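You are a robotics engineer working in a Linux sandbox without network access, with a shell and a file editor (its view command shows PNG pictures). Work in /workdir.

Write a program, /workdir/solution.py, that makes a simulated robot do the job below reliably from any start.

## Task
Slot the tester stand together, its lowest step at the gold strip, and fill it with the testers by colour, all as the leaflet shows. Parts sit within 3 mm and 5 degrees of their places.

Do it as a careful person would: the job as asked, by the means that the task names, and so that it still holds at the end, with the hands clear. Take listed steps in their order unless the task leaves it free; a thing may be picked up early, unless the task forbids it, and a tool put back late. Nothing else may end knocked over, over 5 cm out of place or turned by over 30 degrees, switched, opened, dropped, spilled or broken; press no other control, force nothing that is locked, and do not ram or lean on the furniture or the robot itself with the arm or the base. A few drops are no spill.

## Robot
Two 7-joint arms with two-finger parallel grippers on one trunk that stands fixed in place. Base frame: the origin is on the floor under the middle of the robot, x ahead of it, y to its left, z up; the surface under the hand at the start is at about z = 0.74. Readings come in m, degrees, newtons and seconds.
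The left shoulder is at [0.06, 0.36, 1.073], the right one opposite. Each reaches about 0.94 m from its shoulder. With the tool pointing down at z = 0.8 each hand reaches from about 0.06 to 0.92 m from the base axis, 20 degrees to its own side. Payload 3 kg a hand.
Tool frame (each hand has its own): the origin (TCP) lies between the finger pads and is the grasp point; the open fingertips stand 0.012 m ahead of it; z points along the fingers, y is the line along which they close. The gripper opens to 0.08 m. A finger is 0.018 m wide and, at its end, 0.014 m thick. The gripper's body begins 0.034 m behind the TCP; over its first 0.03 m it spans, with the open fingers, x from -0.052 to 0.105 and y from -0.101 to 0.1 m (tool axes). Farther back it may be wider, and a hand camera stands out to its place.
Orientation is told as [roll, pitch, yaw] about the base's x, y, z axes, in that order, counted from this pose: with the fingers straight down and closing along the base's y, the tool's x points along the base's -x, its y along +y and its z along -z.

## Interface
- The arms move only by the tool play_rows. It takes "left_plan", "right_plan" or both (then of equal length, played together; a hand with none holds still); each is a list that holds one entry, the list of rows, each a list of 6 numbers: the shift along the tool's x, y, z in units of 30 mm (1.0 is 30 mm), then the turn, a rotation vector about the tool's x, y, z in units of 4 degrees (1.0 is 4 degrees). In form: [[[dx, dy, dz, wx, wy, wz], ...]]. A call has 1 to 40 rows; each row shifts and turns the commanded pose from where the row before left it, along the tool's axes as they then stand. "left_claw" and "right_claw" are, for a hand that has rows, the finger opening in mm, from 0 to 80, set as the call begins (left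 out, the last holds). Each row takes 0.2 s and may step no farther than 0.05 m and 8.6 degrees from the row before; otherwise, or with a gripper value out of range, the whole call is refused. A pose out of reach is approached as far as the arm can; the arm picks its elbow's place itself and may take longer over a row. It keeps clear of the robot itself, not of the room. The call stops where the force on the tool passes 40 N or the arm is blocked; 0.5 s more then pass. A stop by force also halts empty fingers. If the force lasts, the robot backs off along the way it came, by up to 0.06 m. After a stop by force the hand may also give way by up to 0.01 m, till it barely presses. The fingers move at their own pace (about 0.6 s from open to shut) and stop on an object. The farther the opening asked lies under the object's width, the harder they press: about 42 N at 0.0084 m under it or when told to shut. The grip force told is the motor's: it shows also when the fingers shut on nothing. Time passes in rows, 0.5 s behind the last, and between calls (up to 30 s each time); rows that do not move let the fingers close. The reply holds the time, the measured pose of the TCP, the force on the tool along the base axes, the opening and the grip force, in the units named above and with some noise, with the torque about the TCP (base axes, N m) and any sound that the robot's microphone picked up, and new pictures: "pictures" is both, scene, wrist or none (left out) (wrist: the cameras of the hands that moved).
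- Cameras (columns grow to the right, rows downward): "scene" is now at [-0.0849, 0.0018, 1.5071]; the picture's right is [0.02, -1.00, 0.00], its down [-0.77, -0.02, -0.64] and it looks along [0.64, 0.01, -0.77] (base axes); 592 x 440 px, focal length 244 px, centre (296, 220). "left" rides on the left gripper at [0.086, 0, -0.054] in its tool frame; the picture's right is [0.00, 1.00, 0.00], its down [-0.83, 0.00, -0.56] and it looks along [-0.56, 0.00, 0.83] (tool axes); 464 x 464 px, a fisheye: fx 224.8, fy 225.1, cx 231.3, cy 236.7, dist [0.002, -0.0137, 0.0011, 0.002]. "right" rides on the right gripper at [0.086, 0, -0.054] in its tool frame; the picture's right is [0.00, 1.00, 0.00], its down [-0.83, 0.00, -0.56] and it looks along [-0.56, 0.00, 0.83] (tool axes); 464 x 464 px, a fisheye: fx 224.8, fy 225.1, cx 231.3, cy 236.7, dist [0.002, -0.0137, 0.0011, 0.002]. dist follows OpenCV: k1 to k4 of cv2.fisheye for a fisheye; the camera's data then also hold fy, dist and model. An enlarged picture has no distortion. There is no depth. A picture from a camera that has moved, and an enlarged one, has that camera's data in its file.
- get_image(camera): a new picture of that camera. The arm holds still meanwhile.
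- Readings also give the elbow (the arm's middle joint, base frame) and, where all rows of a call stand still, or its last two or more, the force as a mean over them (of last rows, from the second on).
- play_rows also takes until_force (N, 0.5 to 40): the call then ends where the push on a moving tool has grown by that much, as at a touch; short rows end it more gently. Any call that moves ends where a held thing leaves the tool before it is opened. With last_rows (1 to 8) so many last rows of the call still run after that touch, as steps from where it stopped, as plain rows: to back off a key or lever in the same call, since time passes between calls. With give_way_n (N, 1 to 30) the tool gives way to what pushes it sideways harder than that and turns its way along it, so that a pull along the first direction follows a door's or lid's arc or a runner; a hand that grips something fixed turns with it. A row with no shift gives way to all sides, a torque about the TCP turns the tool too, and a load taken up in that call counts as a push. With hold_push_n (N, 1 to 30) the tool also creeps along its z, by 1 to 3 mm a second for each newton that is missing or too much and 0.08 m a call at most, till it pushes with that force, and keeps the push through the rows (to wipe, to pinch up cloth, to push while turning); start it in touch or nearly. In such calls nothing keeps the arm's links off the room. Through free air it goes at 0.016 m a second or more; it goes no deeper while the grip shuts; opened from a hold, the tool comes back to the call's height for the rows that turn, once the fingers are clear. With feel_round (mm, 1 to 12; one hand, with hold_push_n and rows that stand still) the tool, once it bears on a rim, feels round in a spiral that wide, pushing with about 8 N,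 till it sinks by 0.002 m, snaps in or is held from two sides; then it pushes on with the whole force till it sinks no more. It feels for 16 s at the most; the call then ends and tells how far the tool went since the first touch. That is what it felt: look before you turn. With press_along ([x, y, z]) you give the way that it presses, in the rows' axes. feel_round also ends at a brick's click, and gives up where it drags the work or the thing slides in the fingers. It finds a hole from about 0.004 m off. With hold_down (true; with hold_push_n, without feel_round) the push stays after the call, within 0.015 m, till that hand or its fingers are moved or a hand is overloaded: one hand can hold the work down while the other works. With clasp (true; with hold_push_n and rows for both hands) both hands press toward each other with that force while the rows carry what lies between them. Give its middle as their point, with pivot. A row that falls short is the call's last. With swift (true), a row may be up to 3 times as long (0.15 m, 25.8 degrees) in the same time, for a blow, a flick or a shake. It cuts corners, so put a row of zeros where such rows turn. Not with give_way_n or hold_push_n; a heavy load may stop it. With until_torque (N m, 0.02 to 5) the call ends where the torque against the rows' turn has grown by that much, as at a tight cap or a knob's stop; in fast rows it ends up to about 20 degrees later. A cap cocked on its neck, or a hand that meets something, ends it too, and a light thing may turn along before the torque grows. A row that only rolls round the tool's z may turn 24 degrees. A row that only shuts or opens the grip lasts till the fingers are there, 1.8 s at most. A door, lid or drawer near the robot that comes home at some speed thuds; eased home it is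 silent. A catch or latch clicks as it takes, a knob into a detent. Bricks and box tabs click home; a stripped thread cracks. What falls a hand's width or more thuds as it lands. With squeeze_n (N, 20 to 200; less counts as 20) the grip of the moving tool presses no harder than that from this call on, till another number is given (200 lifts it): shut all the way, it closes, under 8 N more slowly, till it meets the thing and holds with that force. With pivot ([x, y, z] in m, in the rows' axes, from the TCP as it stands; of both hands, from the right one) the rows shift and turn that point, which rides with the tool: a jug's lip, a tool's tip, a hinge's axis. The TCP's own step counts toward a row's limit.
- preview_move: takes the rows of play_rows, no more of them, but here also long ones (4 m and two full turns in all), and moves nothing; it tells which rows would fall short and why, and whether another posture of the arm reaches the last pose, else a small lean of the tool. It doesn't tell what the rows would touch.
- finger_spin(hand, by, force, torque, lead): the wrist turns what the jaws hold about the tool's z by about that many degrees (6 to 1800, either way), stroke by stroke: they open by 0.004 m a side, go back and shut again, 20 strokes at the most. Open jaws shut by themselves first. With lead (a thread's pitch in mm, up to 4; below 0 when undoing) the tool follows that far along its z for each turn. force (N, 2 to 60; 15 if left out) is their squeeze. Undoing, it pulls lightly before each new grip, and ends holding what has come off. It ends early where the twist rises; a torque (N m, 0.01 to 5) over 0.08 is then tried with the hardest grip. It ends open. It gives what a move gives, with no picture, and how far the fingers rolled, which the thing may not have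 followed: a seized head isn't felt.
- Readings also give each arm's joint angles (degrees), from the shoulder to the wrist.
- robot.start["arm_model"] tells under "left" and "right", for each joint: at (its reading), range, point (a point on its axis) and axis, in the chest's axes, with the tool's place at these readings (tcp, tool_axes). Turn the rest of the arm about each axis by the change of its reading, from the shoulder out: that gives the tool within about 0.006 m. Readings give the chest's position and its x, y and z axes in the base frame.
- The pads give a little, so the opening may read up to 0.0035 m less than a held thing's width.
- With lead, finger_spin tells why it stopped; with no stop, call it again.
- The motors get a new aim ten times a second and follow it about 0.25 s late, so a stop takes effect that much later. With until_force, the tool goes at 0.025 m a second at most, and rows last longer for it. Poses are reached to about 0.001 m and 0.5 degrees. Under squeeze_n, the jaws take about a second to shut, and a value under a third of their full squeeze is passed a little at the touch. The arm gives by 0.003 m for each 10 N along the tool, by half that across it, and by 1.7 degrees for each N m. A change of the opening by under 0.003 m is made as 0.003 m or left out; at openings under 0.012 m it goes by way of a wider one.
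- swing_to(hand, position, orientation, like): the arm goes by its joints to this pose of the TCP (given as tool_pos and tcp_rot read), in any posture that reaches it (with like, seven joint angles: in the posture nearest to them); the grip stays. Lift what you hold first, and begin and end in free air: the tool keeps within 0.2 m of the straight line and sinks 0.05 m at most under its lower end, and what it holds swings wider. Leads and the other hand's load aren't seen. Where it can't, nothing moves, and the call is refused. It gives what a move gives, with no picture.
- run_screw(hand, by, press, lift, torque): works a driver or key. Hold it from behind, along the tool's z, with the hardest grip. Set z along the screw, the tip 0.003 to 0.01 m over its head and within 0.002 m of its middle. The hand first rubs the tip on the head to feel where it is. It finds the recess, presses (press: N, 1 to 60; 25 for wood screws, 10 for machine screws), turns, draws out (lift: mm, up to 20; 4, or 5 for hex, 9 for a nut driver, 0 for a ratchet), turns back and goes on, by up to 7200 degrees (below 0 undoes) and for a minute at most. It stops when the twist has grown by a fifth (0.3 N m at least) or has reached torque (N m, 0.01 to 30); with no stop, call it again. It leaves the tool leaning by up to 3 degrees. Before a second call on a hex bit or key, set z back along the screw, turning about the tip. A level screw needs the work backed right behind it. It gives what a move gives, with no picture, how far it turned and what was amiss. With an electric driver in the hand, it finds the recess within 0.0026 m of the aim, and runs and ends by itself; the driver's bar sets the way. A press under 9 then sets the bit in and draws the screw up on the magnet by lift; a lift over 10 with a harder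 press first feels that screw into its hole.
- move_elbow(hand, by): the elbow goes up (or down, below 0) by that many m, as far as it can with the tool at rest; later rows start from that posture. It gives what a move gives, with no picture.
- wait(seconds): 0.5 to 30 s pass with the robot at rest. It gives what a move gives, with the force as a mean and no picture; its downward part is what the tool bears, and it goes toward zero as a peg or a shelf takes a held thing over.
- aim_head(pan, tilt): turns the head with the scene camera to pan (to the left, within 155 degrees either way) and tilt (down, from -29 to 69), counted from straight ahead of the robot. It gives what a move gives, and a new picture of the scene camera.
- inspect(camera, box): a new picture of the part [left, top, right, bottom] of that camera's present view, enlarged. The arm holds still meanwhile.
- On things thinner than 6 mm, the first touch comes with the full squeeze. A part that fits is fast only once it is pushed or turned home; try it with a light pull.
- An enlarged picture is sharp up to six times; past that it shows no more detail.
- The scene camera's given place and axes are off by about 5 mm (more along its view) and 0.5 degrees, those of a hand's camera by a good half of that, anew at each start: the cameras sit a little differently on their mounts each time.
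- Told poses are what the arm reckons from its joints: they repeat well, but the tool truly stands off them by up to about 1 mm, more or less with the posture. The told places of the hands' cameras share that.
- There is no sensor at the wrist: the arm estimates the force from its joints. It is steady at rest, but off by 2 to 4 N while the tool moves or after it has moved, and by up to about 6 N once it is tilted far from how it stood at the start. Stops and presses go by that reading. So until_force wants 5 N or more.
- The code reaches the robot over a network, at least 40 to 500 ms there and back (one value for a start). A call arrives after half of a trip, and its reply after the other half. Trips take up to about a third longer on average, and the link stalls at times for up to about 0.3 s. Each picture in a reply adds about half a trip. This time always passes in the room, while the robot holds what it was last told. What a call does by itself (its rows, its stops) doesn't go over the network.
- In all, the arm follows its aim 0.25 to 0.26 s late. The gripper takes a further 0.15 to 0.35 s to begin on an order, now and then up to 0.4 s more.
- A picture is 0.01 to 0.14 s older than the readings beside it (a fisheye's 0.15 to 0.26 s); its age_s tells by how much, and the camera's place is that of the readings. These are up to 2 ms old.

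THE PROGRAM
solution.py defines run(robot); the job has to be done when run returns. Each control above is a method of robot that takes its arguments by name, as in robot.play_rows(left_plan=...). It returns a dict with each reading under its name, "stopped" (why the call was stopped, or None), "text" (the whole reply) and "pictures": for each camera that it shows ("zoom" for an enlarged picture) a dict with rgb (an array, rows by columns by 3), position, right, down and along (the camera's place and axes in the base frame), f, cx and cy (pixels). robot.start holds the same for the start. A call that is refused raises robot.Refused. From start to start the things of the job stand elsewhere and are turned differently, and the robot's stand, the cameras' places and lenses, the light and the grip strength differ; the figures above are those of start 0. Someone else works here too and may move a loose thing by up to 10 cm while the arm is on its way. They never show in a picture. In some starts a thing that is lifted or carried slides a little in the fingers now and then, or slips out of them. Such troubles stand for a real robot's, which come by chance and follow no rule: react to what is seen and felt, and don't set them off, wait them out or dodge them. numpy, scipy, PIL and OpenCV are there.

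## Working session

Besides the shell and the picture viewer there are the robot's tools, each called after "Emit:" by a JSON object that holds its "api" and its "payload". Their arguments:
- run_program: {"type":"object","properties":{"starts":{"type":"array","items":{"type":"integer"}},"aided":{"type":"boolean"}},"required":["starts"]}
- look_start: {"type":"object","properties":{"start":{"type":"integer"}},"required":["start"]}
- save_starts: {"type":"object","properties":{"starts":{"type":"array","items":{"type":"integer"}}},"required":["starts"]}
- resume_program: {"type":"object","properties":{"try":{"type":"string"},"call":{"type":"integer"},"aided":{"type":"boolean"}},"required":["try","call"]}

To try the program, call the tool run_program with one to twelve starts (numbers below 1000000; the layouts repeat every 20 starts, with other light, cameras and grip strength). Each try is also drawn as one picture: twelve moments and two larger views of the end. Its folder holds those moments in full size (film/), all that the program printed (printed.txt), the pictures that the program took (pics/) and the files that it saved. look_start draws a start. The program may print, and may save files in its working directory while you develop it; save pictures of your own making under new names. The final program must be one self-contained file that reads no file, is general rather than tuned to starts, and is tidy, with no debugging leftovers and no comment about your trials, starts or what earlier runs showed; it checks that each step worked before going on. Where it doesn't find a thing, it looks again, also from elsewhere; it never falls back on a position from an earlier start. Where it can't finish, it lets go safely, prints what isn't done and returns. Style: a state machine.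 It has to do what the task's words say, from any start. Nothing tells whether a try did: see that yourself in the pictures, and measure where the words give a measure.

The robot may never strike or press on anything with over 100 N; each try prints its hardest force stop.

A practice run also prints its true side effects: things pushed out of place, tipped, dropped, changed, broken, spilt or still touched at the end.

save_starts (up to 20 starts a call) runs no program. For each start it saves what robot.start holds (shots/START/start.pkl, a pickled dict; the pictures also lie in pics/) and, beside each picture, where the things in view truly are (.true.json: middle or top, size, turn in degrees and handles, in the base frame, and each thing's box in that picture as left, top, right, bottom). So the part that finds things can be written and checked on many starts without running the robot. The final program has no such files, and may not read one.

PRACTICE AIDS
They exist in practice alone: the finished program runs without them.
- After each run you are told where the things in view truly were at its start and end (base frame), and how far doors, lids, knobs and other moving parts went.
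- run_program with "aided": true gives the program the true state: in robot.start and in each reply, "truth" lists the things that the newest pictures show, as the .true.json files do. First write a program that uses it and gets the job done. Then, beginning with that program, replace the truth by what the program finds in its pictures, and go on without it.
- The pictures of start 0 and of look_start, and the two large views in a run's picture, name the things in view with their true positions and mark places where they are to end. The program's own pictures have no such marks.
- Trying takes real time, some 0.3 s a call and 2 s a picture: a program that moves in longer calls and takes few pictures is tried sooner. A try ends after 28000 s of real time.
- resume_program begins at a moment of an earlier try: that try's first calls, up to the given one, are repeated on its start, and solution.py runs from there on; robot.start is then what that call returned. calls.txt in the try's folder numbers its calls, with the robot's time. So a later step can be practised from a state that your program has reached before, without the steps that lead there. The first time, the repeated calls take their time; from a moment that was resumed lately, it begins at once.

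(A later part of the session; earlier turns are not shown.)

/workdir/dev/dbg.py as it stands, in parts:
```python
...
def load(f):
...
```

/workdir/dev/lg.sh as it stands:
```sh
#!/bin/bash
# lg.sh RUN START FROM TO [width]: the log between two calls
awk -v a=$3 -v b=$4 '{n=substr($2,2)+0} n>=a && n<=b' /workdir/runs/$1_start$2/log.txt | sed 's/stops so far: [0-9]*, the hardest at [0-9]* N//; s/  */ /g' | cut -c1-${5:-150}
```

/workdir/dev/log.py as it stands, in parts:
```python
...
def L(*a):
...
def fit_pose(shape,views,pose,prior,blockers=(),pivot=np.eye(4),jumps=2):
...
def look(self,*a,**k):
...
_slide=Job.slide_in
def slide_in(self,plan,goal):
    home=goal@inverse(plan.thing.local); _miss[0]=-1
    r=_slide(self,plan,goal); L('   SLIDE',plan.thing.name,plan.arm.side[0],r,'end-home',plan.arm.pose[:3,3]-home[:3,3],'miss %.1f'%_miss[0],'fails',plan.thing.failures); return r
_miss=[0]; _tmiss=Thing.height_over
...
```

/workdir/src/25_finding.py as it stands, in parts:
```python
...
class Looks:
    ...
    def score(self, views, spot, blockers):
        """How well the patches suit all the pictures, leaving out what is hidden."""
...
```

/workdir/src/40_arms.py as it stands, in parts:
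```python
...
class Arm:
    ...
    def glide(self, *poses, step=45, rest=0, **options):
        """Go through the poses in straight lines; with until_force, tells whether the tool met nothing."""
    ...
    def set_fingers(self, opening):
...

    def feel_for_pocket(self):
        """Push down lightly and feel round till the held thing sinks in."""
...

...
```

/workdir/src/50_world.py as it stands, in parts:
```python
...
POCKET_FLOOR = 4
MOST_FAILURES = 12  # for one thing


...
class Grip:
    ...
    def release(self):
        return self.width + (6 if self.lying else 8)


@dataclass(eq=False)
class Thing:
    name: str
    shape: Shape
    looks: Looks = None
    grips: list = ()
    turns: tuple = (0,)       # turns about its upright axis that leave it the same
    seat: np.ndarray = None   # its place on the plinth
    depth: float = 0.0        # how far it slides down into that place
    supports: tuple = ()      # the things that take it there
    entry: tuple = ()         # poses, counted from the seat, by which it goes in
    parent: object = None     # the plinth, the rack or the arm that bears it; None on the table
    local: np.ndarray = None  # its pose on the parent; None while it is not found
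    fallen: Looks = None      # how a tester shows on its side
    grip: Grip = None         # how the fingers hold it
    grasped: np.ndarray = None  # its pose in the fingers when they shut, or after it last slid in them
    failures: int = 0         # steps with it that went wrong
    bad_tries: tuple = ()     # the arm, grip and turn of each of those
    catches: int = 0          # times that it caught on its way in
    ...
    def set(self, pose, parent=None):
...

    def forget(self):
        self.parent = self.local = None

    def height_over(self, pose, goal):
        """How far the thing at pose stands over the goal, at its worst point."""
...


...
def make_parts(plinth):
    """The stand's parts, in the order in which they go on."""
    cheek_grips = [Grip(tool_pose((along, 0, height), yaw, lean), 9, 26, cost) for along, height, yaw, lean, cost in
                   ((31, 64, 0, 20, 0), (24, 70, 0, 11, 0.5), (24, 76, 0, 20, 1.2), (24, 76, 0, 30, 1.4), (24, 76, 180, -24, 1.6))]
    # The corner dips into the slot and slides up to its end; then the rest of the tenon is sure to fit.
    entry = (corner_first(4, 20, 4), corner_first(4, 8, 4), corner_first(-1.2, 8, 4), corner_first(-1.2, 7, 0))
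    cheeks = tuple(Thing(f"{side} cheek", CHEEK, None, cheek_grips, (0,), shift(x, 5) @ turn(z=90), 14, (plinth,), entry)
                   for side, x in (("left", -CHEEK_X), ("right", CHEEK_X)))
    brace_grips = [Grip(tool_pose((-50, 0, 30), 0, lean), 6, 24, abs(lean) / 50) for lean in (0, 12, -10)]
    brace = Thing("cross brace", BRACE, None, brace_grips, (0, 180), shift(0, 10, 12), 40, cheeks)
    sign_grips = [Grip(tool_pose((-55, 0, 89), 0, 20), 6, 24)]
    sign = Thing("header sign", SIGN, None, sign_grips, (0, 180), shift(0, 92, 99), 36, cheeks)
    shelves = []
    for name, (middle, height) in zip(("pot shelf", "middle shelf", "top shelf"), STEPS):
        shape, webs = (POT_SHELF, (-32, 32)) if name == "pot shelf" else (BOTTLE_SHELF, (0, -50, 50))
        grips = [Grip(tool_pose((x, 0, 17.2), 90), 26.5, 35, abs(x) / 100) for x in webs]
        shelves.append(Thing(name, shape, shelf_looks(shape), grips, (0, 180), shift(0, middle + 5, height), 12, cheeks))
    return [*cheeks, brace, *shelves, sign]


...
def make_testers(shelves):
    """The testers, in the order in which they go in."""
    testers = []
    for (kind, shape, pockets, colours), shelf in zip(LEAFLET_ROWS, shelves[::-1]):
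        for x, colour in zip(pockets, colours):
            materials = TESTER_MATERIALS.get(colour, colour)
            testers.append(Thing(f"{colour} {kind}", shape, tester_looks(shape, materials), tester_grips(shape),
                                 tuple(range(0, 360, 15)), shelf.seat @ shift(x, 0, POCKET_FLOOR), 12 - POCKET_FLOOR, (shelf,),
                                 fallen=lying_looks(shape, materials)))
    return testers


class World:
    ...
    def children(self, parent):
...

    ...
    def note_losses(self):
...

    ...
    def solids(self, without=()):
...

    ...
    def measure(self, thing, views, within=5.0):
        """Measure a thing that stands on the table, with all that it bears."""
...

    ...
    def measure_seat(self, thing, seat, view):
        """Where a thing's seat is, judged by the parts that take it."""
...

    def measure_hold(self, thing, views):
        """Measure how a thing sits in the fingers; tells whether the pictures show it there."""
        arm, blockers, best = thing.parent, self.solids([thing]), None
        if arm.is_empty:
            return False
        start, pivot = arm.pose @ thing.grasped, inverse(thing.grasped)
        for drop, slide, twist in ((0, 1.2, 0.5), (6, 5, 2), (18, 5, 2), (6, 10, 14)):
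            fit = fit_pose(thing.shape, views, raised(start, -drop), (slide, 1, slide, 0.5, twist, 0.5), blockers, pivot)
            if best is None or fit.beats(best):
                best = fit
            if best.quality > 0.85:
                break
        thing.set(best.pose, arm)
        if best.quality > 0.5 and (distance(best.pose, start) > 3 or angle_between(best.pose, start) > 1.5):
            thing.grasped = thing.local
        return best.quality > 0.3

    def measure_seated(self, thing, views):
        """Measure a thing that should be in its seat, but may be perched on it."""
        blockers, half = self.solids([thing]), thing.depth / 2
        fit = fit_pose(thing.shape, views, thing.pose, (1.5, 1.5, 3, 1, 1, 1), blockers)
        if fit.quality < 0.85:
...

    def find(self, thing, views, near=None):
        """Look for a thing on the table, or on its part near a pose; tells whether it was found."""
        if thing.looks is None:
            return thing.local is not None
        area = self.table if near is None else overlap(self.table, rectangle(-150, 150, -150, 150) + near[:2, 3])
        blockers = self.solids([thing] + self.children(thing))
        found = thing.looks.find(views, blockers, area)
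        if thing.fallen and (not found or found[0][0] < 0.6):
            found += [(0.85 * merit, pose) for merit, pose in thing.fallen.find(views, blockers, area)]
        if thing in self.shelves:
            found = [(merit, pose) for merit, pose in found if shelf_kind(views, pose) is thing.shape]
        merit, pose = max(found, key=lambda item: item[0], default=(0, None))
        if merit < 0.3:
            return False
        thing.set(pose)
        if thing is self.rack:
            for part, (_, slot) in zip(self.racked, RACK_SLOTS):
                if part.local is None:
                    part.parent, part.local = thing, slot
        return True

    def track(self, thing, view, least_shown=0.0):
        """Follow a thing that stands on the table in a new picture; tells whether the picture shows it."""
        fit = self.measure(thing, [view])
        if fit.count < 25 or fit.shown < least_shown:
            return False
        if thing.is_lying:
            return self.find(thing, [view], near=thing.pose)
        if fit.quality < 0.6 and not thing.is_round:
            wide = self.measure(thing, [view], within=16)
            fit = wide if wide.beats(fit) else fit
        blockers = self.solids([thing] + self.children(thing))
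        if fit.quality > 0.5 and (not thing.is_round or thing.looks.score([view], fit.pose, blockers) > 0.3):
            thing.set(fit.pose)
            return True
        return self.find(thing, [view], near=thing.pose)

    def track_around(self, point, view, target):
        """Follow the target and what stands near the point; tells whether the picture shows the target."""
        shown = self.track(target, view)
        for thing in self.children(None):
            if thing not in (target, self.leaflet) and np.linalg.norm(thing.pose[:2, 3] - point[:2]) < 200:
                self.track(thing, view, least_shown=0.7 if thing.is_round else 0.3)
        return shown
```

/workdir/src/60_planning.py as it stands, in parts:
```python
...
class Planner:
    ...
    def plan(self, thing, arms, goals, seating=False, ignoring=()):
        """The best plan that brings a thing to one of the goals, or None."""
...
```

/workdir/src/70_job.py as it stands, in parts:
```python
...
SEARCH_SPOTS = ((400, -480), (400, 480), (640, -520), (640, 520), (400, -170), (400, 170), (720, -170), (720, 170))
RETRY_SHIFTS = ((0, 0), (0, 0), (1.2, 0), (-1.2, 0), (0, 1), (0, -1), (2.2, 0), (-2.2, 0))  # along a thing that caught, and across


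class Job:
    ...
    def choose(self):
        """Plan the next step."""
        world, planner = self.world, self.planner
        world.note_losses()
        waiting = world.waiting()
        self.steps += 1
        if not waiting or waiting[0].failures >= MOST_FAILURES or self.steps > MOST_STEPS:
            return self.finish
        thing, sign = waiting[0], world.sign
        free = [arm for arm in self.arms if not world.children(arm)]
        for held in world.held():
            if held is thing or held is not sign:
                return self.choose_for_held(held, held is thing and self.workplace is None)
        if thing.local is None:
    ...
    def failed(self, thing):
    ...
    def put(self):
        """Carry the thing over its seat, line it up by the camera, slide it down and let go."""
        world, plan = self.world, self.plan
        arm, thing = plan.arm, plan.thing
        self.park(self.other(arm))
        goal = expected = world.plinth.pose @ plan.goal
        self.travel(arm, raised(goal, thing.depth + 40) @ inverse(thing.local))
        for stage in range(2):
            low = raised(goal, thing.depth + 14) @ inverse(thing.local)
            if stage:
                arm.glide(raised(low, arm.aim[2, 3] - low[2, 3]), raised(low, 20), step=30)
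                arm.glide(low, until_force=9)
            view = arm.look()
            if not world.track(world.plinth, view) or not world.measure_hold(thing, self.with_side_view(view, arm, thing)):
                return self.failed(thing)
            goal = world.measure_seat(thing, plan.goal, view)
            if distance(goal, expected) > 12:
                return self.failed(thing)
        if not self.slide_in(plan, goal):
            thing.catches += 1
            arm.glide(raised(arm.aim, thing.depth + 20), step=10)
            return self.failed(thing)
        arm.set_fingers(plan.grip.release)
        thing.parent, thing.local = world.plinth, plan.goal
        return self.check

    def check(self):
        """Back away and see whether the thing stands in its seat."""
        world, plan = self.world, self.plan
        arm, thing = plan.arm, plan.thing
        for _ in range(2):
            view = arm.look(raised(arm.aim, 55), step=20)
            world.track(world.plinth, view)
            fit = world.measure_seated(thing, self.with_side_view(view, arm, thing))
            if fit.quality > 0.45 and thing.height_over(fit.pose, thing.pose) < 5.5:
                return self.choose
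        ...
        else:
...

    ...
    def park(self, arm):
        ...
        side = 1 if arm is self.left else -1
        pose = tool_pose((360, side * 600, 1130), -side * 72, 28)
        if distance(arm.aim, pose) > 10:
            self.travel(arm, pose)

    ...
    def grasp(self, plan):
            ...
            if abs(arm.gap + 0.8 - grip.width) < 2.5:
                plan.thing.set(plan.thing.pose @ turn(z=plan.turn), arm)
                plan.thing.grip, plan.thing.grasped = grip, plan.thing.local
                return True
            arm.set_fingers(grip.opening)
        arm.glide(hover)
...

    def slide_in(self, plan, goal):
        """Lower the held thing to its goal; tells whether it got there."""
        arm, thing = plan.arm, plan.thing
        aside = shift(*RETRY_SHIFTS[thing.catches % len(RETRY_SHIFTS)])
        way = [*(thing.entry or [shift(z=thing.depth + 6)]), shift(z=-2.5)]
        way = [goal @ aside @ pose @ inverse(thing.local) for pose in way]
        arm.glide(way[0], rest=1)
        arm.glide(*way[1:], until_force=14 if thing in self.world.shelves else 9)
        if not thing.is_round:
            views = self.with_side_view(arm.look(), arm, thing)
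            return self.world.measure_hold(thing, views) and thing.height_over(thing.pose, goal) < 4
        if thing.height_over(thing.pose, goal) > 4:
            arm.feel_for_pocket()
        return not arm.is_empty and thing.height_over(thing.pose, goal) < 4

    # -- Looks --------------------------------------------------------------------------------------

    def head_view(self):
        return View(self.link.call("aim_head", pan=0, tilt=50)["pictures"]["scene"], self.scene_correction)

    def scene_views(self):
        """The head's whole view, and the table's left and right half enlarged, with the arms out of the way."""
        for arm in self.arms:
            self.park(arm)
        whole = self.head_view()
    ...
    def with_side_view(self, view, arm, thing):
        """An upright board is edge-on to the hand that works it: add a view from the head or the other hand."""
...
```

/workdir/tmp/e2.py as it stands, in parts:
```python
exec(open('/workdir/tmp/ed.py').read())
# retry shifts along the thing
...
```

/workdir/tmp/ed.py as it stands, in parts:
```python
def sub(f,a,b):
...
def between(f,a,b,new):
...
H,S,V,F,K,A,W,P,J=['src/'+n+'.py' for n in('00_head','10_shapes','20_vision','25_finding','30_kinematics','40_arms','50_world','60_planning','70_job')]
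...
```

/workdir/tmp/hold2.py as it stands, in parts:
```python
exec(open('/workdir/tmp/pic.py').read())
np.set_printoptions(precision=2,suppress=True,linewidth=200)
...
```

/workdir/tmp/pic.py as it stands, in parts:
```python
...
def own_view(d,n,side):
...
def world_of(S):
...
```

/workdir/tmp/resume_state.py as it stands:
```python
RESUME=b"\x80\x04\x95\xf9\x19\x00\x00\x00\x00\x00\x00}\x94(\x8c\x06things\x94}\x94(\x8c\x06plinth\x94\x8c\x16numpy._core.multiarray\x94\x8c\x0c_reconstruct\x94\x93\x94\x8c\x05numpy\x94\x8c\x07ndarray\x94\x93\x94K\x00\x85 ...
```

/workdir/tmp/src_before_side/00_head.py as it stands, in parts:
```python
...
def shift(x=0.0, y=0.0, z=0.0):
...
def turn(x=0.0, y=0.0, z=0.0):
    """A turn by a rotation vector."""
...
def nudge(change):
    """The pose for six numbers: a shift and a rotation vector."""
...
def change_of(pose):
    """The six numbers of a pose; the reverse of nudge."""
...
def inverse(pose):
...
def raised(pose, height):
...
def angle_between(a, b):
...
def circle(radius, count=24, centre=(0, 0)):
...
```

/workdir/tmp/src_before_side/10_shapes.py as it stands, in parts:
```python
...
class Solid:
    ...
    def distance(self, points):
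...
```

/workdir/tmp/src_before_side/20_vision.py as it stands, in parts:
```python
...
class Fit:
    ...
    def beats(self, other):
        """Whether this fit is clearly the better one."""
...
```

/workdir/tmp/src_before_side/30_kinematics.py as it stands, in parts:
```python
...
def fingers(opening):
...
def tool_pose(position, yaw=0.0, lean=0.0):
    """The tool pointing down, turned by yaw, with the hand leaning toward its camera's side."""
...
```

```bash
cd /workdir && dev/lg.sh 022 126 380 425 150 | grep -vE "LOOK|SIDE" | cut -c1-140; cat src/30_kinematics.py | sed -n 1,90p
```

```text
668.2 #380 play_ l 5 {'left_claw': 52.5} [424.2 26.4 860.3] [ 0.2 -20. -75.3] F [-0.4 -1.3 -0.1] gap 52.1 
668.2 #380 fit POT pr 5.0 d [-0.5 -0.2 -0. -0. -0. 0. ] q 0.96 114 1.0
669.8 #381 play_ l 4 [423.7 25.5 807.1] [ 0.2 -20.1 -75.3] F [-0.3 -1.5 -1.8] gap 52.1 
671.9 #382 play_ l 1 {'until_force': 10} [423.8 26. 771.3] [ 0.2 -20.1 -75.2] F [-0.5 -1.3 -1.6] gap 52.1 
673.7 #383 play_ l 1 {'left_claw': 0.0} [423.9 26.2 771. ] [ 0.2 -20. -75.2] F [-0.2 -1.6 -1.6] gap 39.1 
674.9 #384 play_ l 3 [423.7 25.8 796.6] [ 0.2 -20. -75.2] F [ 0.2 -1. -3.7] gap 39.1 
674.9 #384 STATE put yellow pot left turn 285 grip [0] seating True
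677.3 #385 play_ l 4 [423.7 24.6 971.1] [ 0.2 -20. -75.2] F [-0.4 -0.9 -2.2] gap 39.1 
680.1 #386 swing l 0 [653.1 12.1 970.7] [ 0.3 -20.1 -73.9] F [-1.3 -1.3 -0.1] gap 39.1 
681.2 #387 play_ l 2 [653.1 12.1 970.6] [ 0.3 -20.1 -73.9] F [-1.3 -1.3 -0.1] gap 39.1 
681.2 #387 fit group22 pr 5.0 d [ 0.3 -0.4 -0. -0. -0. 0.1] q 0.86 1209 0.6
681.2 #387 fit POT pr 1.2 d [-0.1 1.3 -0.9 -0. -0.1 0. ] q 0.99 96 0.8
681.2 #387 fit group1 pr 1.2 d [ 0.3 0.3 -0.2 -0. 0. -0. ] q 0.93 313 0.9
683.2 #388 play_ l 5 [651.6 11.6 861.9] [ 0.3 -20.2 -73.9] F [-0.9 0.7 -1.6] gap 39.1 
684.7 #389 play_ l 1 {'until_force': 9} [650.8 12.2 841.6] [ 0.3 -20.2 -73.9] F [-2. -1. 1.2] gap 39.1 
685.8 #390 play_ l 2 [650.8 11.7 841.7] [ 0.3 -20.2 -73.9] F [-2.3 -0.9 0.9] gap 39.1 
685.8 #390 fit group22 pr 5.0 d [ 0.1 1. 0. -0. -0. -0. ] q 0.81 793 0.5
685.8 #390 fit POT pr 1.2 d [-0.2 1.2 -1. 0.1 0.1 -0. ] q 0.93 96 0.8
685.8 #390 fit group1 pr 1.2 d [ 0.1 -0.2 0.3 0. -0. 0. ] q 0.85 266 0.7
687.2 #391 play_ l 2 [651.8 11.5 834.5] [ 0.3 -20.2 -73.9] F [0. 0.4 0.2] gap 39.1 
688.5 #392 play_ l 1 {'until_force': 9} [651.8 11.3 820.7] [ 0.3 -20.2 -73.9] F [-1.7 -1.5 6.8] gap 39.1 
688.5 #392 SLIDE yellow pot l True end-home [-0.1 0. 0.4] miss 0.4 fails 0
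690.6 #393 play_ l 1 {'left_claw': 47.5} [652. 11.5 820.8] [ 0.3 -20.1 -73.9] F [ 0. -2. 1.8] gap 47.1 
690.6 #393 STATE check
692.4 #394 play_ l 5 [651.3 11.7 872.6] [ 0.3 -20.1 -73.9] F [-0.9 0.4 0. ] gap 47.1 
692.4 #394 fit group22 pr 5.0 d [-0.2 -0.6 0. -0. -0. -0. ] q 0.87 908 0.5
692.4 #394 fit POT pr 1.5 d [-0.2 -0.5 0.5 -0.2 -0.1 -0. ] q 1.00 72 0.6
692.4 #394 SEATED yellow pot q 1.00 h 0.5
692.4 #394 STATE choose
692.4 #394 STATE take green pot left turn 0 grip [5] seating True
694.8 #395 play_ l 5 [ 652.2 11.2 1060. ] [ 0.3 -20.1 -73.8] F [-0.6 -1. -1.9] gap 47.1 
694.8 #396 REFUSED swing_to it found no way there; nothing moved
700.3 #397 play_ l 16 [ 331.4 -313.4 1059.8] [ 0.2 42.1 -179. ] F [0.6 0.8 1.2] gap 47.1 
701.7 #398 play_ l 7 {'left_claw': 52.5} [ 331.3 -313.4 1059.9] [ 0.2 42.1 -179. ] F [0.5 0.8 1.2] gap 52.1 left hand out of reach, approach
701.7 #398 fit POT pr 5.0 d [ 2.1 -10.1 0. 0. 0. 0. ] q 0.27 100 0.9
701.7 #398 fit POT pr 5 d [-0.7 -0.7 -0. -0. -0. 0. ] q 0.98 84 1.0
701.7 #398 find green pot True [ 343.3 -303.2 740. 0. ] near
701.7 #398 STATE failed green pot
701.7 #398 STATE choose
701.7 #398 STATE take green pot left turn 180 grip [0] seating True
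705.0 #399 swing l 0 [ 344. -302.6 860. ] [ -0.1 -20.2 -179.8] F [ 0.3 -0.7 -1.3] gap 52.1 
706.3 #400 play_ l 3 {'left_claw': 52.5} [ 344. -302.6 860.1] [ -0.1 -20.1 -179.8] F [ 0.3 -0.7 -1.3] gap 52.1 
706.3 #400 fit POT pr 5.0 d [ 0.6 -1.2 0. 0. -0. -0. ] q 0.66 114 1.0
707.9 #401 play_ l 4 [ 343.9 -304.3 807.4] [ -0.1 -20.2 -179.8] F [-0.3 -1.8 -2.1] gap 52.1 
710.0 #402 play_ l 1 {'until_force': 10} [ 344.1 -303.6 771.5] [ -0.1 -20.1 -179.8] F [ 0. -0.2 -1.5] gap 52.1 
711.7 #403 play_ l 1 {'left_claw': 0.0} [ 344. -303.8 771.5] [ 0. -20.1 -179.8] F [ 0.1 0. -1.4] gap 39.1 
713.0 #404 play_ l 3 [ 344.6 -303.7 796. ] [ -0.1 -20.1 -179.8] F [-1.1 -1.1 -0.6] gap 39.1 
713.0 #404 STATE put green pot left turn 180 grip [0] seating True
715.8 #405 play_ l 6 [ 343.1 -304.6 1046.1] [ -0.1 -20.1 -179.8] F [ 1. -0.1 -1.2] gap 39.1 
718.3 #406 swing l 0 [ 588.7 7. 1046.3] [ 0. -19.9 -73.3] F [ 0.4 -1.3 0.3] gap 39.1 
719.3 #407 play_ l 2 [ 588.8 6.6 1045.9] [ -0.1 -19.9 -73.4] F [ 0.5 -1.2 0.2] gap 39.1 
719.3 #407 fit group22 pr 5.0 d [ 0.2 -0.9 -0. 0. -0. -0. ] q 0.75 1277 0.7
719.3 #407 fit POT pr 1.2 d [-0.6 0.8 -0.4 0. 0.1 -0. ] q 1.00 96 0.8
719.3 #407 fit group1 pr 1.2 d [ 0.3 0.2 0.1 0. 0. -0. ] q 0.69 274 0.8
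722.0 #408 play_ l 8 [587.8 7.4 862.9] [ 0. -20. -73.4] F [-0.7 -0.6 -0.9] gap 39.1 
723.6 #409 play_ l 1 {'until_force': 9} [587.8 7.4 843.3] [ -0.1 -20. -73.4] F [ 1.5 -1.1 -0.2] gap 39.1 
724.7 #410 play_ l 2 [587.6 7.4 843.4] [ -0.1 -19.9 -73.4] F [ 1.6 -1.2 -0.2] gap 39.1 
724.7 #410 fit group22 pr 5.0 d [-0.7 1.3 0. -0. 0. 0. ] q 0.83 662 0.4
724.7 #410 fit POT pr 1.2 d [-0.7 0.7 -0.5 -0. 0.1 0. ] q 0.84 96 0.8
724.7 #410 fit POT pr 5 d [-2.8 0.7 -6.2 -0. 0.2 0. ] q 0.83 96 0.8
724.7 #410 fit POT pr 5 d [ 1.9 0.6 5.2 -0.1 0.4 0. ] q 0.48 66 0.6
724.7 #410 fit POT pr 10 d [-2.8 0.7 -6.2 -0. 0.2 0. ] q 0.83 96 0.8
724.7 #410 fit group1 pr 1.2 d [ 0.1 -0.1 0.1 0. -0. 0. ] q 0.85 218 0.6
726.3 #411 play_ l 2 [588.7 6.2 835. ] [ -0.1 -19.9 -73.4] F [ 1. -0.6 -2.1] gap 39.1 
727.8 #412 play_ l 1 {'until_force': 9} [588.5 6.5 821.5] [ -0.1 -20. -73.4] F [ 0.2 -0.9 -0.6] gap 39.1 STOP the force on the tool changed 
727.8 #412 SLIDE green pot l True end-home [ 0.2 -0.4 0.6] miss 0.6 fails 1
729.1 #413 play_ l 1 {'left_claw': 47.5} [588.4 6.5 821.5] [ -0.1 -20. -73.4] F [ 0. -1.1 -0.7] gap 47.1 
729.1 #413 STATE check
730.7 #414 play_ l 5 [588.3 6.3 876.7] [ -0.1 -20. -73.4] F [ 0.4 -0.2 -0.9] gap 47.1 
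730.7 #414 fit group22 pr 5.0 d [ 0.3 -0.1 0. -0. -0. 0. ] q 0.84 799 0.4
730.7 #414 fit POT pr 1.5 d [ 0.3 -0.2 0.7 -0. 0. -0. ] q 1.00 74 0.6
730.7 #414 SEATED green pot q 1.00 h 0.7
730.7 #414 STATE choose
730.7 #414 STATE finish
733.0 #415 swing l 0 [ 597.1 388.3 1018. ] [ -2.3 -20.7 -72.2] F [-0.6 -1.4 -1. ] gap 47.1 
735.4 #416 swing l 0 [ 359.5 600. 1129.7] [ -0.1 -27.8 -71.9] F [-0.7 -1.4 -0.5] gap 47.1 
735.4 #416 STATE report

# ---------------------------------------------------------------------------------------------------
# The hand and the arm as geometry
# ---------------------------------------------------------------------------------------------------

DOWN = turn(y=180)  # the tool with its fingers straight down, closing along y, its camera toward -x
PALM = [box(-18, 18, -101, 101, -105, -34), box(-52, -18, -17, 17, -81, -45)]
CAMERA_AND_WRIST = [box(75, 110, -13, 13, -81, -47), box(18, 85, -13, 13, -102, -72), cylinder(90, -150, -108)]


def fingers(opening):
    return [box(-9, 9, side * opening / 2, side * (opening / 2 + thickness), *span)
            for side in (-1, 1) for thickness, span in ((14.5, (-12, 12)), (21, (-22, -12)), (26, (-34, -22)))]


@cache
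def hand_skin(opening):
    return np.concatenate([solid.skin(7) for solid in fingers(opening)] + [solid.skin(12) for solid in PALM + CAMERA_AND_WRIST])


def tool_pose(position, yaw=0.0, lean=0.0):
    """The tool pointing down, turned by yaw, with the hand leaning toward its camera's side."""
    return shift(*position) @ turn(z=yaw) @ turn(y=-lean) @ DOWN


class Chain:
    """An arm's joints; works on many postures at once."""
    LIMB_RADIUS = 68

    def __init__(self, model, chest):
        self.rest = np.array(model["at"], float)
        self.axes = unit(model["axis"]) @ chest[:3, :3].T
        self.points = apply(chest, np.array(model["point"]) * 1000)
        self.low, self.high = np.array(model["range"], float).T
        axes = Rotation.from_matrix(np.array(model["tool_axes"]).T).as_matrix()
        self.tool = chest @ frame(np.array(model["tcp"]) * 1000, axes)
        self.shoulder = self.points[0]

    def forward(self, joints):
        """The tool's poses, and each joint's axis and point."""
        pose = np.tile(np.eye(4), (len(joints), 1, 1))
        axes, points = [], []
        for axis, point, angle in zip(self.axes, self.points, np.radians(joints - self.rest).T):
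            axes.append(pose[:, :3, :3] @ axis)
            points.append(pose[:, :3, :3] @ point + pose[:, :3, 3])
            step = np.tile(np.eye(4), (len(joints), 1, 1))
            step[:, :3, :3] = Rotation.from_rotvec(angle[:, None] * axis).as_matrix()
            step[:, :3, 3] = point - step[:, :3, :3] @ point
            pose = pose @ step
        return pose @ self.tool, np.stack(axes, 1), np.stack(points, 1)

    def limbs(self, joints):
        """The middles of balls that fill the forearm and the wrist."""
        _, _, points = self.forward(joints)
        return points[:, 3, None] + (points[:, 4] - points[:, 3])[:, None] * np.linspace(0, 1, 7)[:, None]

    def first_guess(self, poses):
        """Elbow-up postures that face the poses, with the last joint turned to suit them."""
        offset = poses[:, :3, 3] - 200 * poses[:, :3, 2] - self.shoulder
        joints = np.tile([0.0, 25, 0, 95, 0, 60, 0], (len(poses), 1))
        joints[:, 0] = np.degrees(np.arctan2(offset[:, 1], offset[:, 0])) * np.sign(self.axes[0, 2])
        tools, axes, _ = self.forward(joints)
        across = np.cross(tools[:, :3, 1], poses[:, :3, 1])
        roll = np.degrees(np.arctan2((across * axes[:, 6]).sum(1), (tools[:, :3, 1] * poses[:, :3, 1]).sum(1)))
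        middle = (self.low[6] + self.high[6]) / 2
        joints[:, 6] = (roll - middle + 180) % 360 - 180 + middle
        return joints

    def solve(self, poses, guess=None):
        """Postures for the poses, and for each the room (degrees) left to the joints' ends; below 0 if out of reach."""
        poses = np.asarray(poses)
        joints = self.first_guess(poses) if guess is None else np.array(np.broadcast_to(guess, (len(poses), 7)))
        low = np.maximum(self.low, [-180, -180, -180, 30, -180, -180, -360])
        for step in range(30):
            tools, axes, points = self.forward(joints)
            twist = Rotation.from_matrix(poses[:, :3, :3] @ tools[:, :3, :3].transpose(0, 2, 1)).as_rotvec()
            error = np.c_[(poses[:, :3, 3] - tools[:, :3, 3]) / 300, twist]
            jacobian = np.concatenate([np.cross(axes, tools[:, None, :3, 3] - points) / 300, axes], 2)
            solver = jacobian @ np.linalg.inv(jacobian.transpose(0, 2, 1) @ jacobian + 0.002 * np.eye(6))
            crowding = np.maximum(low + 25 - joints, 0) - np.maximum(joints + 25 - self.high, 0)
            wish = np.radians(0.8 * crowding - joints * [0, 0, 0.25, 0, 0.05, 0, 0])[..., None] * (step < 24)
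            change = wish + solver @ (error[..., None] - jacobian.transpose(0, 2, 1) @ wish)
            joints += np.clip(np.degrees(change[..., 0]), -20, 20)
        room = np.minimum(joints - low, self.high - joints).min(1)
        return joints, np.where(np.abs(error).max(1) < 0.003, room, -99.0)
```

```bash
cd /workdir && cp -r src tmp/src_before_square && cat tmp/ed.py && python3 - <<'E'
exec(open('/workdir/tmp/ed.py').read())
sub(W,'''        return self.width + (6 if self.lying else 8)
''','''        return self.width + (6 if self.lying else 8)

    def squared(self, local):
        """A thing's pose in the fingers, set midway between the pads and square to them."""
        return nudge(change_of(local @ self.tool) * (1, 0, 1, 0, 1, 0)) @ inverse(self.tool)
''')
sub(W,'''    depth: float = 0.0        # how far it slides down into that place
''','''    depth: float = 0.0        # how far it slides down into that place
    bite: float = 0.0         # the last stretch of that, over which it can no longer catch
''')
sub(W,"turn(z=90), 14, (plinth,), entry)","turn(z=90), 14, 10, (plinth,), entry)")
sub(W,"shift(0, 10, 12), 40, cheeks)","shift(0, 10, 12), 40, 16, cheeks)")
sub(W,"shift(0, 92, 99), 36, cheeks)","shift(0, 92, 99), 36, 10, cheeks)")
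sub(W,"shift(0, middle + 5, height), 12, cheeks))","shift(0, middle + 5, height), 12, 8, cheeks))")
sub(W,"12 - POCKET_FLOOR, (shelf,),","12 - POCKET_FLOOR, 0, (shelf,),")
sub(W,'''        thing.set(best.pose, arm)
        if best.quality > 0.5 and (distance(best.pose, start) > 3 or angle_between(best.pose, start) > 1.5):
            thing.grasped = thing.local
        return best.quality > 0.3
''','''        thing.set(best.pose, arm)
        square = thing.grip.squared(thing.local)
        if best.quality > 0.5 and (distance(best.pose, start) > 3 or angle_between(best.pose, start) > 1.5):
            thing.grasped = square
        if len(views) > 1:  # how it lies across the fingers is for the hand's own camera to tell
            across = (0, 0.8, 0, 0.2, 0, 0.2)
            thing.set(fit_pose(thing.shape, views[:1], arm.pose @ square, across, blockers, inverse(square), jumps=1).pose, arm)
        return best.quality > 0.3
''')
sub(J,'''                plan.thing.set(plan.thing.pose @ turn(z=plan.turn), arm)
                plan.thing.grip, plan.thing.grasped = grip, plan.thing.local
                return True
''','''                plan.thing.hold(arm, grip, plan.thing.pose @ turn(z=plan.turn))
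                return True
''')
sub(W,'''    def forget(self):
''','''    def hold(self, arm, grip, pose):
        self.parent, self.grip = arm, grip
        self.local = self.grasped = grip.squared(inverse(arm.pose) @ pose)

    def forget(self):
''')
sub(J,"""        pose = tool_pose((360, side * 600, 1130), -side * 72, 28)
""","""        yaw = 42 if self.world.children(arm) else 72  # a held board hides what lies straight ahead
        pose = tool_pose((360, side * 600, 1130), -side * yaw, 28)
""")
sub(J,'''        world.note_losses()
        waiting = world.waiting()
''','''        world.note_losses()
        self.plan, waiting = None, world.waiting()
''')
E
cat > tmp/t1.py <<'E'
exec(open('/workdir/tmp/pic.py').read())
np.set_printoptions(precision=1,suppress=True,linewidth=200)
d='runs/022_start120'
for n in (101,106,117,122,133):
    v,S=own_view(d,n,'right'); S0=pickle.load(open(d+'/st_106.pkl','rb')); W,T=world_of(S0); T['cross brace'].local=[p for k,p,q in S['things'] if k=='cross brace'][0]
    for c in W.cheeks:
        f=W.measure_seated(c,[v]); print(n,c.name,change_of(inverse(c.pose)@f.pose),'q %.2f'%f.quality,f.count,'h %.1f'%c.height_over(f.pose,c.pose))
E
python3 tmp/t1.py
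```

```text
def sub(f,a,b):
    f='/workdir/'+f; s=open(f).read(); assert s.count(a)>=1,(f,a); open(f,'w').write(s.replace(a,b))
def between(f,a,b,new):
    f='/workdir/'+f; s=open(f).read(); i=s.index(a); j=s.index(b,i) if b else len(s); open(f,'w').write(s[:i]+new+s[j:])
H,S,V,F,K,A,W,P,J=['src/'+n+'.py' for n in('00_head','10_shapes','20_vision','25_finding','30_kinematics','40_arms','50_world','60_planning','70_job')]
D='dev/log.py'
101 left cheek [ 0.3 -0.   0.6 -0.  -0.2  0.1] q 0.71 273 h 1.0
101 right cheek [-0.2  0.3  0.8 -0.6  0.2 -0.2] q 0.73 95 h 1.1
106 left cheek [-0.2 -0.4  0.7 -0.3  0.2 -0. ] q 0.65 237 h 1.1
106 right cheek [-0.6  0.1  1.3 -0.5 -0.2  0.2] q 0.78 65 h 1.7
117 left cheek [-4.2 -0.3  8.8 -0.1  4.1  0.1] q 0.72 290 h 16.1
117 right cheek [-1.1 -0.   1.1 -0.6  0.3 -0.3] q 0.70 122 h 1.6
122 left cheek [-4.3 -0.2  8.9 -0.3  4.6 -0. ] q 0.73 230 h 17.0
122 right cheek [-0.3  0.   1.3 -0.2 -0.  -0.2] q 0.69 64 h 1.3
133 left cheek [-4.5 -0.1  8.9 -0.1  4.2  0.1] q 0.70 295 h 16.3
133 right cheek [-0.7  0.7  1.3 -0.5  0.2 -0.2] q 0.56 159 h 1.8
```

```bash
cd /workdir && python3 - <<'E'
exec(open('/workdir/tmp/ed.py').read())
sub(W,'''    def find(self, thing, views, near=None):
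''','''    def note_perched(self, things, view):
        """Count seated things as loose again where they show lifted out of their seats; tells whether any does."""
        for thing in things:
            fit = self.measure_seated(thing, [view])
            if fit.quality > 0.55 and thing.height_over(fit.pose, thing.pose) > SEATED_WITHIN:
                thing.set(fit.pose)
        return any(thing.parent is not self.plinth for thing in things)

    def find(self, thing, views, near=None):
''')
sub(W,'''MOST_FAILURES = 12  # for one thing
''','''SEATED_WITHIN = 5.5  # the most that any point of a seated thing may seem to stand too high
MOST_FAILURES = 12   # for one thing
''')
sub(J,"thing.height_over(fit.pose, thing.pose) < 5.5:","thing.height_over(fit.pose, thing.pose) < SEATED_WITHIN:")
between(J,'''            view = arm.look()
            if not world.track(world.plinth, view) or not world.measure_hold''','''        arm.set_fingers(plan.grip.release)
        thing.parent, thing.local = world.plinth''','''            view = arm.look()
            if not world.track(world.plinth, view) or thing is world.brace and world.note_perched(world.cheeks, view):
                return self.failed(thing)
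            if not world.measure_hold(thing, self.with_side_view(view, arm, thing)):
                return self.failed(thing)
            goal = world.measure_seat(thing, plan.goal, view)
            if distance(goal, expected) > 12:
                return self.failed(thing)
        height = self.slide_in(plan, goal)
        if height > HOME_WITHIN:
            thing.catches += 1
            if height < thing.depth:  # set straight again, it comes out without lifting what it is caught in
                arm.glide(raised(goal, height) @ inverse(thing.local), until_force=9)
            arm.glide(raised(arm.aim, thing.depth + 20), step=10)
            return self.failed(thing)
''')
between(J,'''    def slide_in(self''','''    # -- Looks''','''    def slide_in(self, plan, goal):
        """Lower the held thing to its goal; tells how far short of that it stays."""
        arm, thing = plan.arm, plan.thing
        aside = shift(*RETRY_SHIFTS[thing.catches % len(RETRY_SHIFTS)])
        way = [*(thing.entry or [shift(z=thing.depth + 6)]), shift(z=-2.5)]
        way = [goal @ aside @ pose @ inverse(thing.local) for pose in way]
        arm.glide(way[0], rest=1)
        arm.glide(*way[1:], until_force=14 if thing in self.world.shelves else 9)
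        height = self.height_left(arm, thing, goal)
        if HOME_WITHIN < height < thing.depth + 3 and thing.is_round:
            arm.feel_for_pocket()
        elif HOME_WITHIN < height < thing.bite:
            arm.glide(raised(goal, -4) @ inverse(thing.local), until_force=22)
        else:
            return height
        return self.height_left(arm, thing, goal)

    def height_left(self, arm, thing, goal):
        """How far a held thing stands over its goal; a flat part is measured anew, since it may turn in the fingers."""
        if arm.is_empty or not (thing.is_round or self.world.measure_hold(thing, self.with_side_view(arm.look(), arm, thing))):
            return np.inf
        return thing.height_over(thing.pose, goal)

''')
sub(J,'''RETRY_SHIFTS = ((0, 0), (0, 0), (1.2, 0), (-1.2, 0), (0, 1), (0, -1), (2.2, 0), (-2.2, 0))  # along a thing that caught, and across
''','''HOME_WITHIN = 4.0   # how far over its seat a thing may be let go
# For a thing that has caught: its shift in each next try, along it and across it.
RETRY_SHIFTS = ((0, 0), (0, 0), (0, 1), (0, -1), (1.2, 0), (-1.2, 0), (0, 2), (0, -2), (2.2, 0), (-2.2, 0))
''')
sub(D,'''    r=_slide(self,plan,goal); L('   SLIDE',plan.thing.name,plan.arm.side[0],r,''','''    r=_slide(self,plan,goal); L('   SLIDE',plan.thing.name,plan.arm.side[0],r<=HOME_WITHIN,''')
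E
cat > tmp/t2.py <<'E'
exec(open('/workdir/tmp/pic.py').read())
np.set_printoptions(precision=1,suppress=True,linewidth=200)
for d in sorted(glob.glob('runs/022_*')):
    log=open(d+'/log.txt').read().split('\n'); i=[k for k,l in enumerate(log) if 'STATE put cross' in l][0]; side=log[i].split('brace')[1].split()[0]
    out=[]
    for n in [int(x.split()[-1]) for x in log[i:] if 'LOOK '+side in x][:2]:
        v,S=own_view(d,n,side); W,T=world_of(S); W.plinth.set(W.measure(W.plinth,[v]).pose)
        for c in W.cheeks:
            f=W.measure_seated(c,[v]); out.append('q%.2f n%d h%.1f'%(f.quality,f.count,c.height_over(f.pose,c.pose)))
    print(d[-3:],' | '.join(out))
E
python3 tmp/t2.py; grep -h "SLIDE.*\(pot\|spray\|dropper\) [lr]" runs/022_*/log.txt | awk '{print $(NF-2)}' | sort -n | tail -5; grep -c "feel_round" runs/022_*/log.txt | tr '\n' ' '
```

```text
112 q0.62 n194 h0.5 | q0.69 n263 h0.4 | q0.58 n86 h1.8 | q0.74 n232 h1.2
113 q0.62 n180 h0.2 | q0.66 n265 h0.5 | q0.72 n72 h1.5 | q0.68 n237 h1.2
114 q0.61 n164 h-0.1 | q0.67 n264 h0.2 | q0.52 n64 h1.5 | q0.78 n239 h1.1
115 q0.62 n255 h1.1 | q0.62 n157 h1.3 | q0.62 n237 h1.1 | q0.73 n67 h1.1
116 q0.66 n268 h0.9 | q0.68 n181 h1.3 | q0.73 n247 h1.0 | q0.66 n64 h0.9
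117 q0.55 n162 h0.7 | q0.67 n266 h1.3 | q0.63 n59 h1.0 | q0.73 n242 h1.3
118 q0.68 n257 h0.8 | q0.65 n158 h1.1 | q0.74 n238 h1.0 | q0.72 n71 h2.1
119 q0.72 n253 h0.9 | q0.70 n174 h1.2 | q0.81 n232 h1.1 | q0.69 n62 h1.2
120 q0.71 n273 h1.0 | q0.73 n95 h1.1 | q0.65 n237 h1.1 | q0.78 n65 h1.6
121 q0.68 n165 h0.5 | q0.69 n261 h1.0 | q0.82 n65 h1.6 | q0.75 n238 h1.1
126 q0.64 n256 h1.2 | q0.65 n160 h-0.2 | q0.77 n230 h1.4 | q0.71 n59 h0.5
129 q0.70 n168 h0.3 | q0.64 n263 h0.8 | q0.58 n60 h0.3 | q0.71 n237 h0.8
1.0
1.1
1.1
1.1
1.2
runs/022_start112/log.txt:1 runs/022_start113/log.txt:0 runs/022_start114/log.txt:0 runs/022_start115/log.txt:0 runs/022_start116/log.txt:0 runs/022_start117/log.txt:0 runs/022_start118/log.txt:0 runs/022_start119/log.txt:0 runs/022_start120/log.txt:0 runs/022_start121/log.txt:0 runs/022_start126/log.txt:0 runs/022_start129/log.txt:1 
```

```bash
cd /workdir && cat > tmp/t3.py <<'E'
exec(open('/workdir/tmp/pic.py').read())
import time
np.set_printoptions(precision=1,suppress=True,linewidth=200)
rng=np.random.default_rng(1)
for d in sorted(glob.glob('runs/022_*'))[::2]:
    log=open(d+'/log.txt').read().split('\n'); out=[]
    table=pickle.load(open(sorted(glob.glob(d+'/job_*.pkl'))[0],'rb'))['table'].reshape(-1,2)
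    for name in ('right cheek','cross brace','middle shelf','header sign','pink spray','red dropper','green pot'):
        i=[k for k,l in enumerate(log) if 'STATE put '+name in l]
        if not i: continue
        i=i[0]; side=log[i].split(name)[1].split()[0]
        n=[int(x.split()[-1]) for x in log[i:] if 'LOOK '+side in x][0]
        v,S=own_view(d,n,side); W,T=world_of(S); W.table=table; true=W.measure(W.plinth,[v]).pose
        a=rng.uniform(0,6.28); W.plinth.set(shift(85*np.cos(a),85*np.sin(a))@true@turn(z=rng.uniform(-10,10)))
        t=time.time(); r=W.track(W.plinth,v)
        out.append('%s %s %.0f (%.1fs)'%(name.split()[1],r,distance(W.plinth.pose,true)+angle_between(W.plinth.pose,true),time.time()-t))
    print(d[-3:],' | '.join(out))
E
python3 tmp/t3.py; grep -h "true side\|moved\|out of place" runs/022_*/printed.txt | head
```

```text
112 cheek False 94 (0.3s) | brace True 0 (0.9s) | shelf False 87 (0.9s) | sign False 87 (1.0s) | spray False 94 (1.0s) | dropper False 86 (1.1s) | pot False 91 (0.9s)
114 cheek False 86 (0.4s) | brace True 0 (1.0s) | shelf True 1 (0.9s) | sign False 89 (1.0s) | spray False 95 (1.0s) | dropper False 89 (1.2s) | pot False 89 (1.0s)
116 cheek False 94 (0.8s) | brace True 0 (0.9s) | shelf False 91 (1.0s) | sign False 93 (0.7s) | spray False 86 (0.7s) | dropper False 94 (0.7s) | pot False 92 (0.8s)
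118 cheek False 90 (0.7s) | brace True 0 (0.9s) | shelf False 90 (0.8s) | sign False 91 (1.2s) | spray False 91 (1.1s) | dropper False 91 (1.1s) | pot False 93 (1.1s)
120 cheek True 32 (0.7s) | brace True 0 (0.9s)
126 cheek False 95 (0.8s) | brace True 1 (0.9s) | shelf False 89 (0.9s) | sign False 88 (1.0s) | spray False 94 (0.8s) | dropper False 85 (1.0s) | pot False 87 (1.1s)
```

```bash
cd /workdir && grep -E "find (plinth|rack).*near" runs/022_*/log.txt | cut -c1-110 | grep -v start120; python3 - <<'E'
exec(open('/workdir/tmp/ed.py').read())
between(W,'''    def track(self, thing, view''','''    def track_around''','''    def track(self, thing, view, least_shown=0.0):
        """Follow a thing that stands on the table in a new picture; tells whether the picture shows it."""
        fit = self.measure(thing, [view])
        if fit.count < 25 or fit.shown < least_shown:
            return False
        if thing.is_lying:
            return self.find(thing, [view], near=thing.pose)
        if fit.quality < 0.6 and not thing.is_round:
            wide = self.measure(thing, [view], within=16)
            fit = wide if wide.beats(fit) else fit
        blockers = self.solids([thing] + self.children(thing))
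        if fit.quality > 0.5 and (not thing.is_round or thing.looks.score([view], fit.pose, blockers) > 0.3):
            thing.set(fit.pose)
            return True
        if thing in (self.plinth, self.rack):
            return self.find_loaded(thing, [view], fit)
        return self.find(thing, [view], near=thing.pose)

    def find_loaded(self, thing, views, here):
        """Look all round its last place for the plinth or the rack, with what it bears; here is its fit at that place."""
        former, fits = thing.pose, []
        for offset in np.r_[circle(40, 6), circle(80, 12)]:
            thing.set(shift(*offset) @ former)
            fits.append(self.measure(thing, views, within=20))
        fit = max(fits, key=lambda fit: fit.quality ** 3 * fit.count)
        fit = fit if fit.quality > 0.55 and fit.beats(here) else here
        thing.set(fit.pose if fit.quality > 0.4 else former)
        return fit.quality > 0.4

''')
E
python3 tmp/t3.py
```

```text
112 cheek True 0 (2.9s) | brace True 0 (5.1s) | shelf True 0 (6.0s) | sign True 0 (6.3s) | spray True 0 (5.9s) | dropper True 0 (6.7s) | pot True 1 (5.4s)
114 cheek True 0 (3.3s) | brace True 0 (5.1s) | shelf True 0 (5.8s) | sign True 0 (6.0s) | spray True 0 (5.3s) | dropper True 0 (6.3s) | pot True 0 (5.7s)
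116 cheek True 0 (3.2s) | brace True 0 (4.3s) | shelf True 0 (4.9s) | sign True 0 (5.8s) | spray True 0 (6.4s) | dropper True 0 (6.2s) | pot True 0 (6.2s)
118 cheek True 0 (3.1s) | brace True 0 (4.5s) | shelf True 0 (5.5s) | sign True 0 (6.1s) | spray True 0 (6.2s) | dropper True 0 (6.5s) | pot True 0 (6.3s)
120 cheek True 0 (3.3s) | brace True 0 (4.8s)
126 cheek True 0 (3.7s) | brace True 0 (4.6s) | shelf True 0 (5.2s) | sign True 0 (6.2s) | spray True 0 (7.2s) | dropper True 0 (6.3s) | pot True 0 (6.3s)
```

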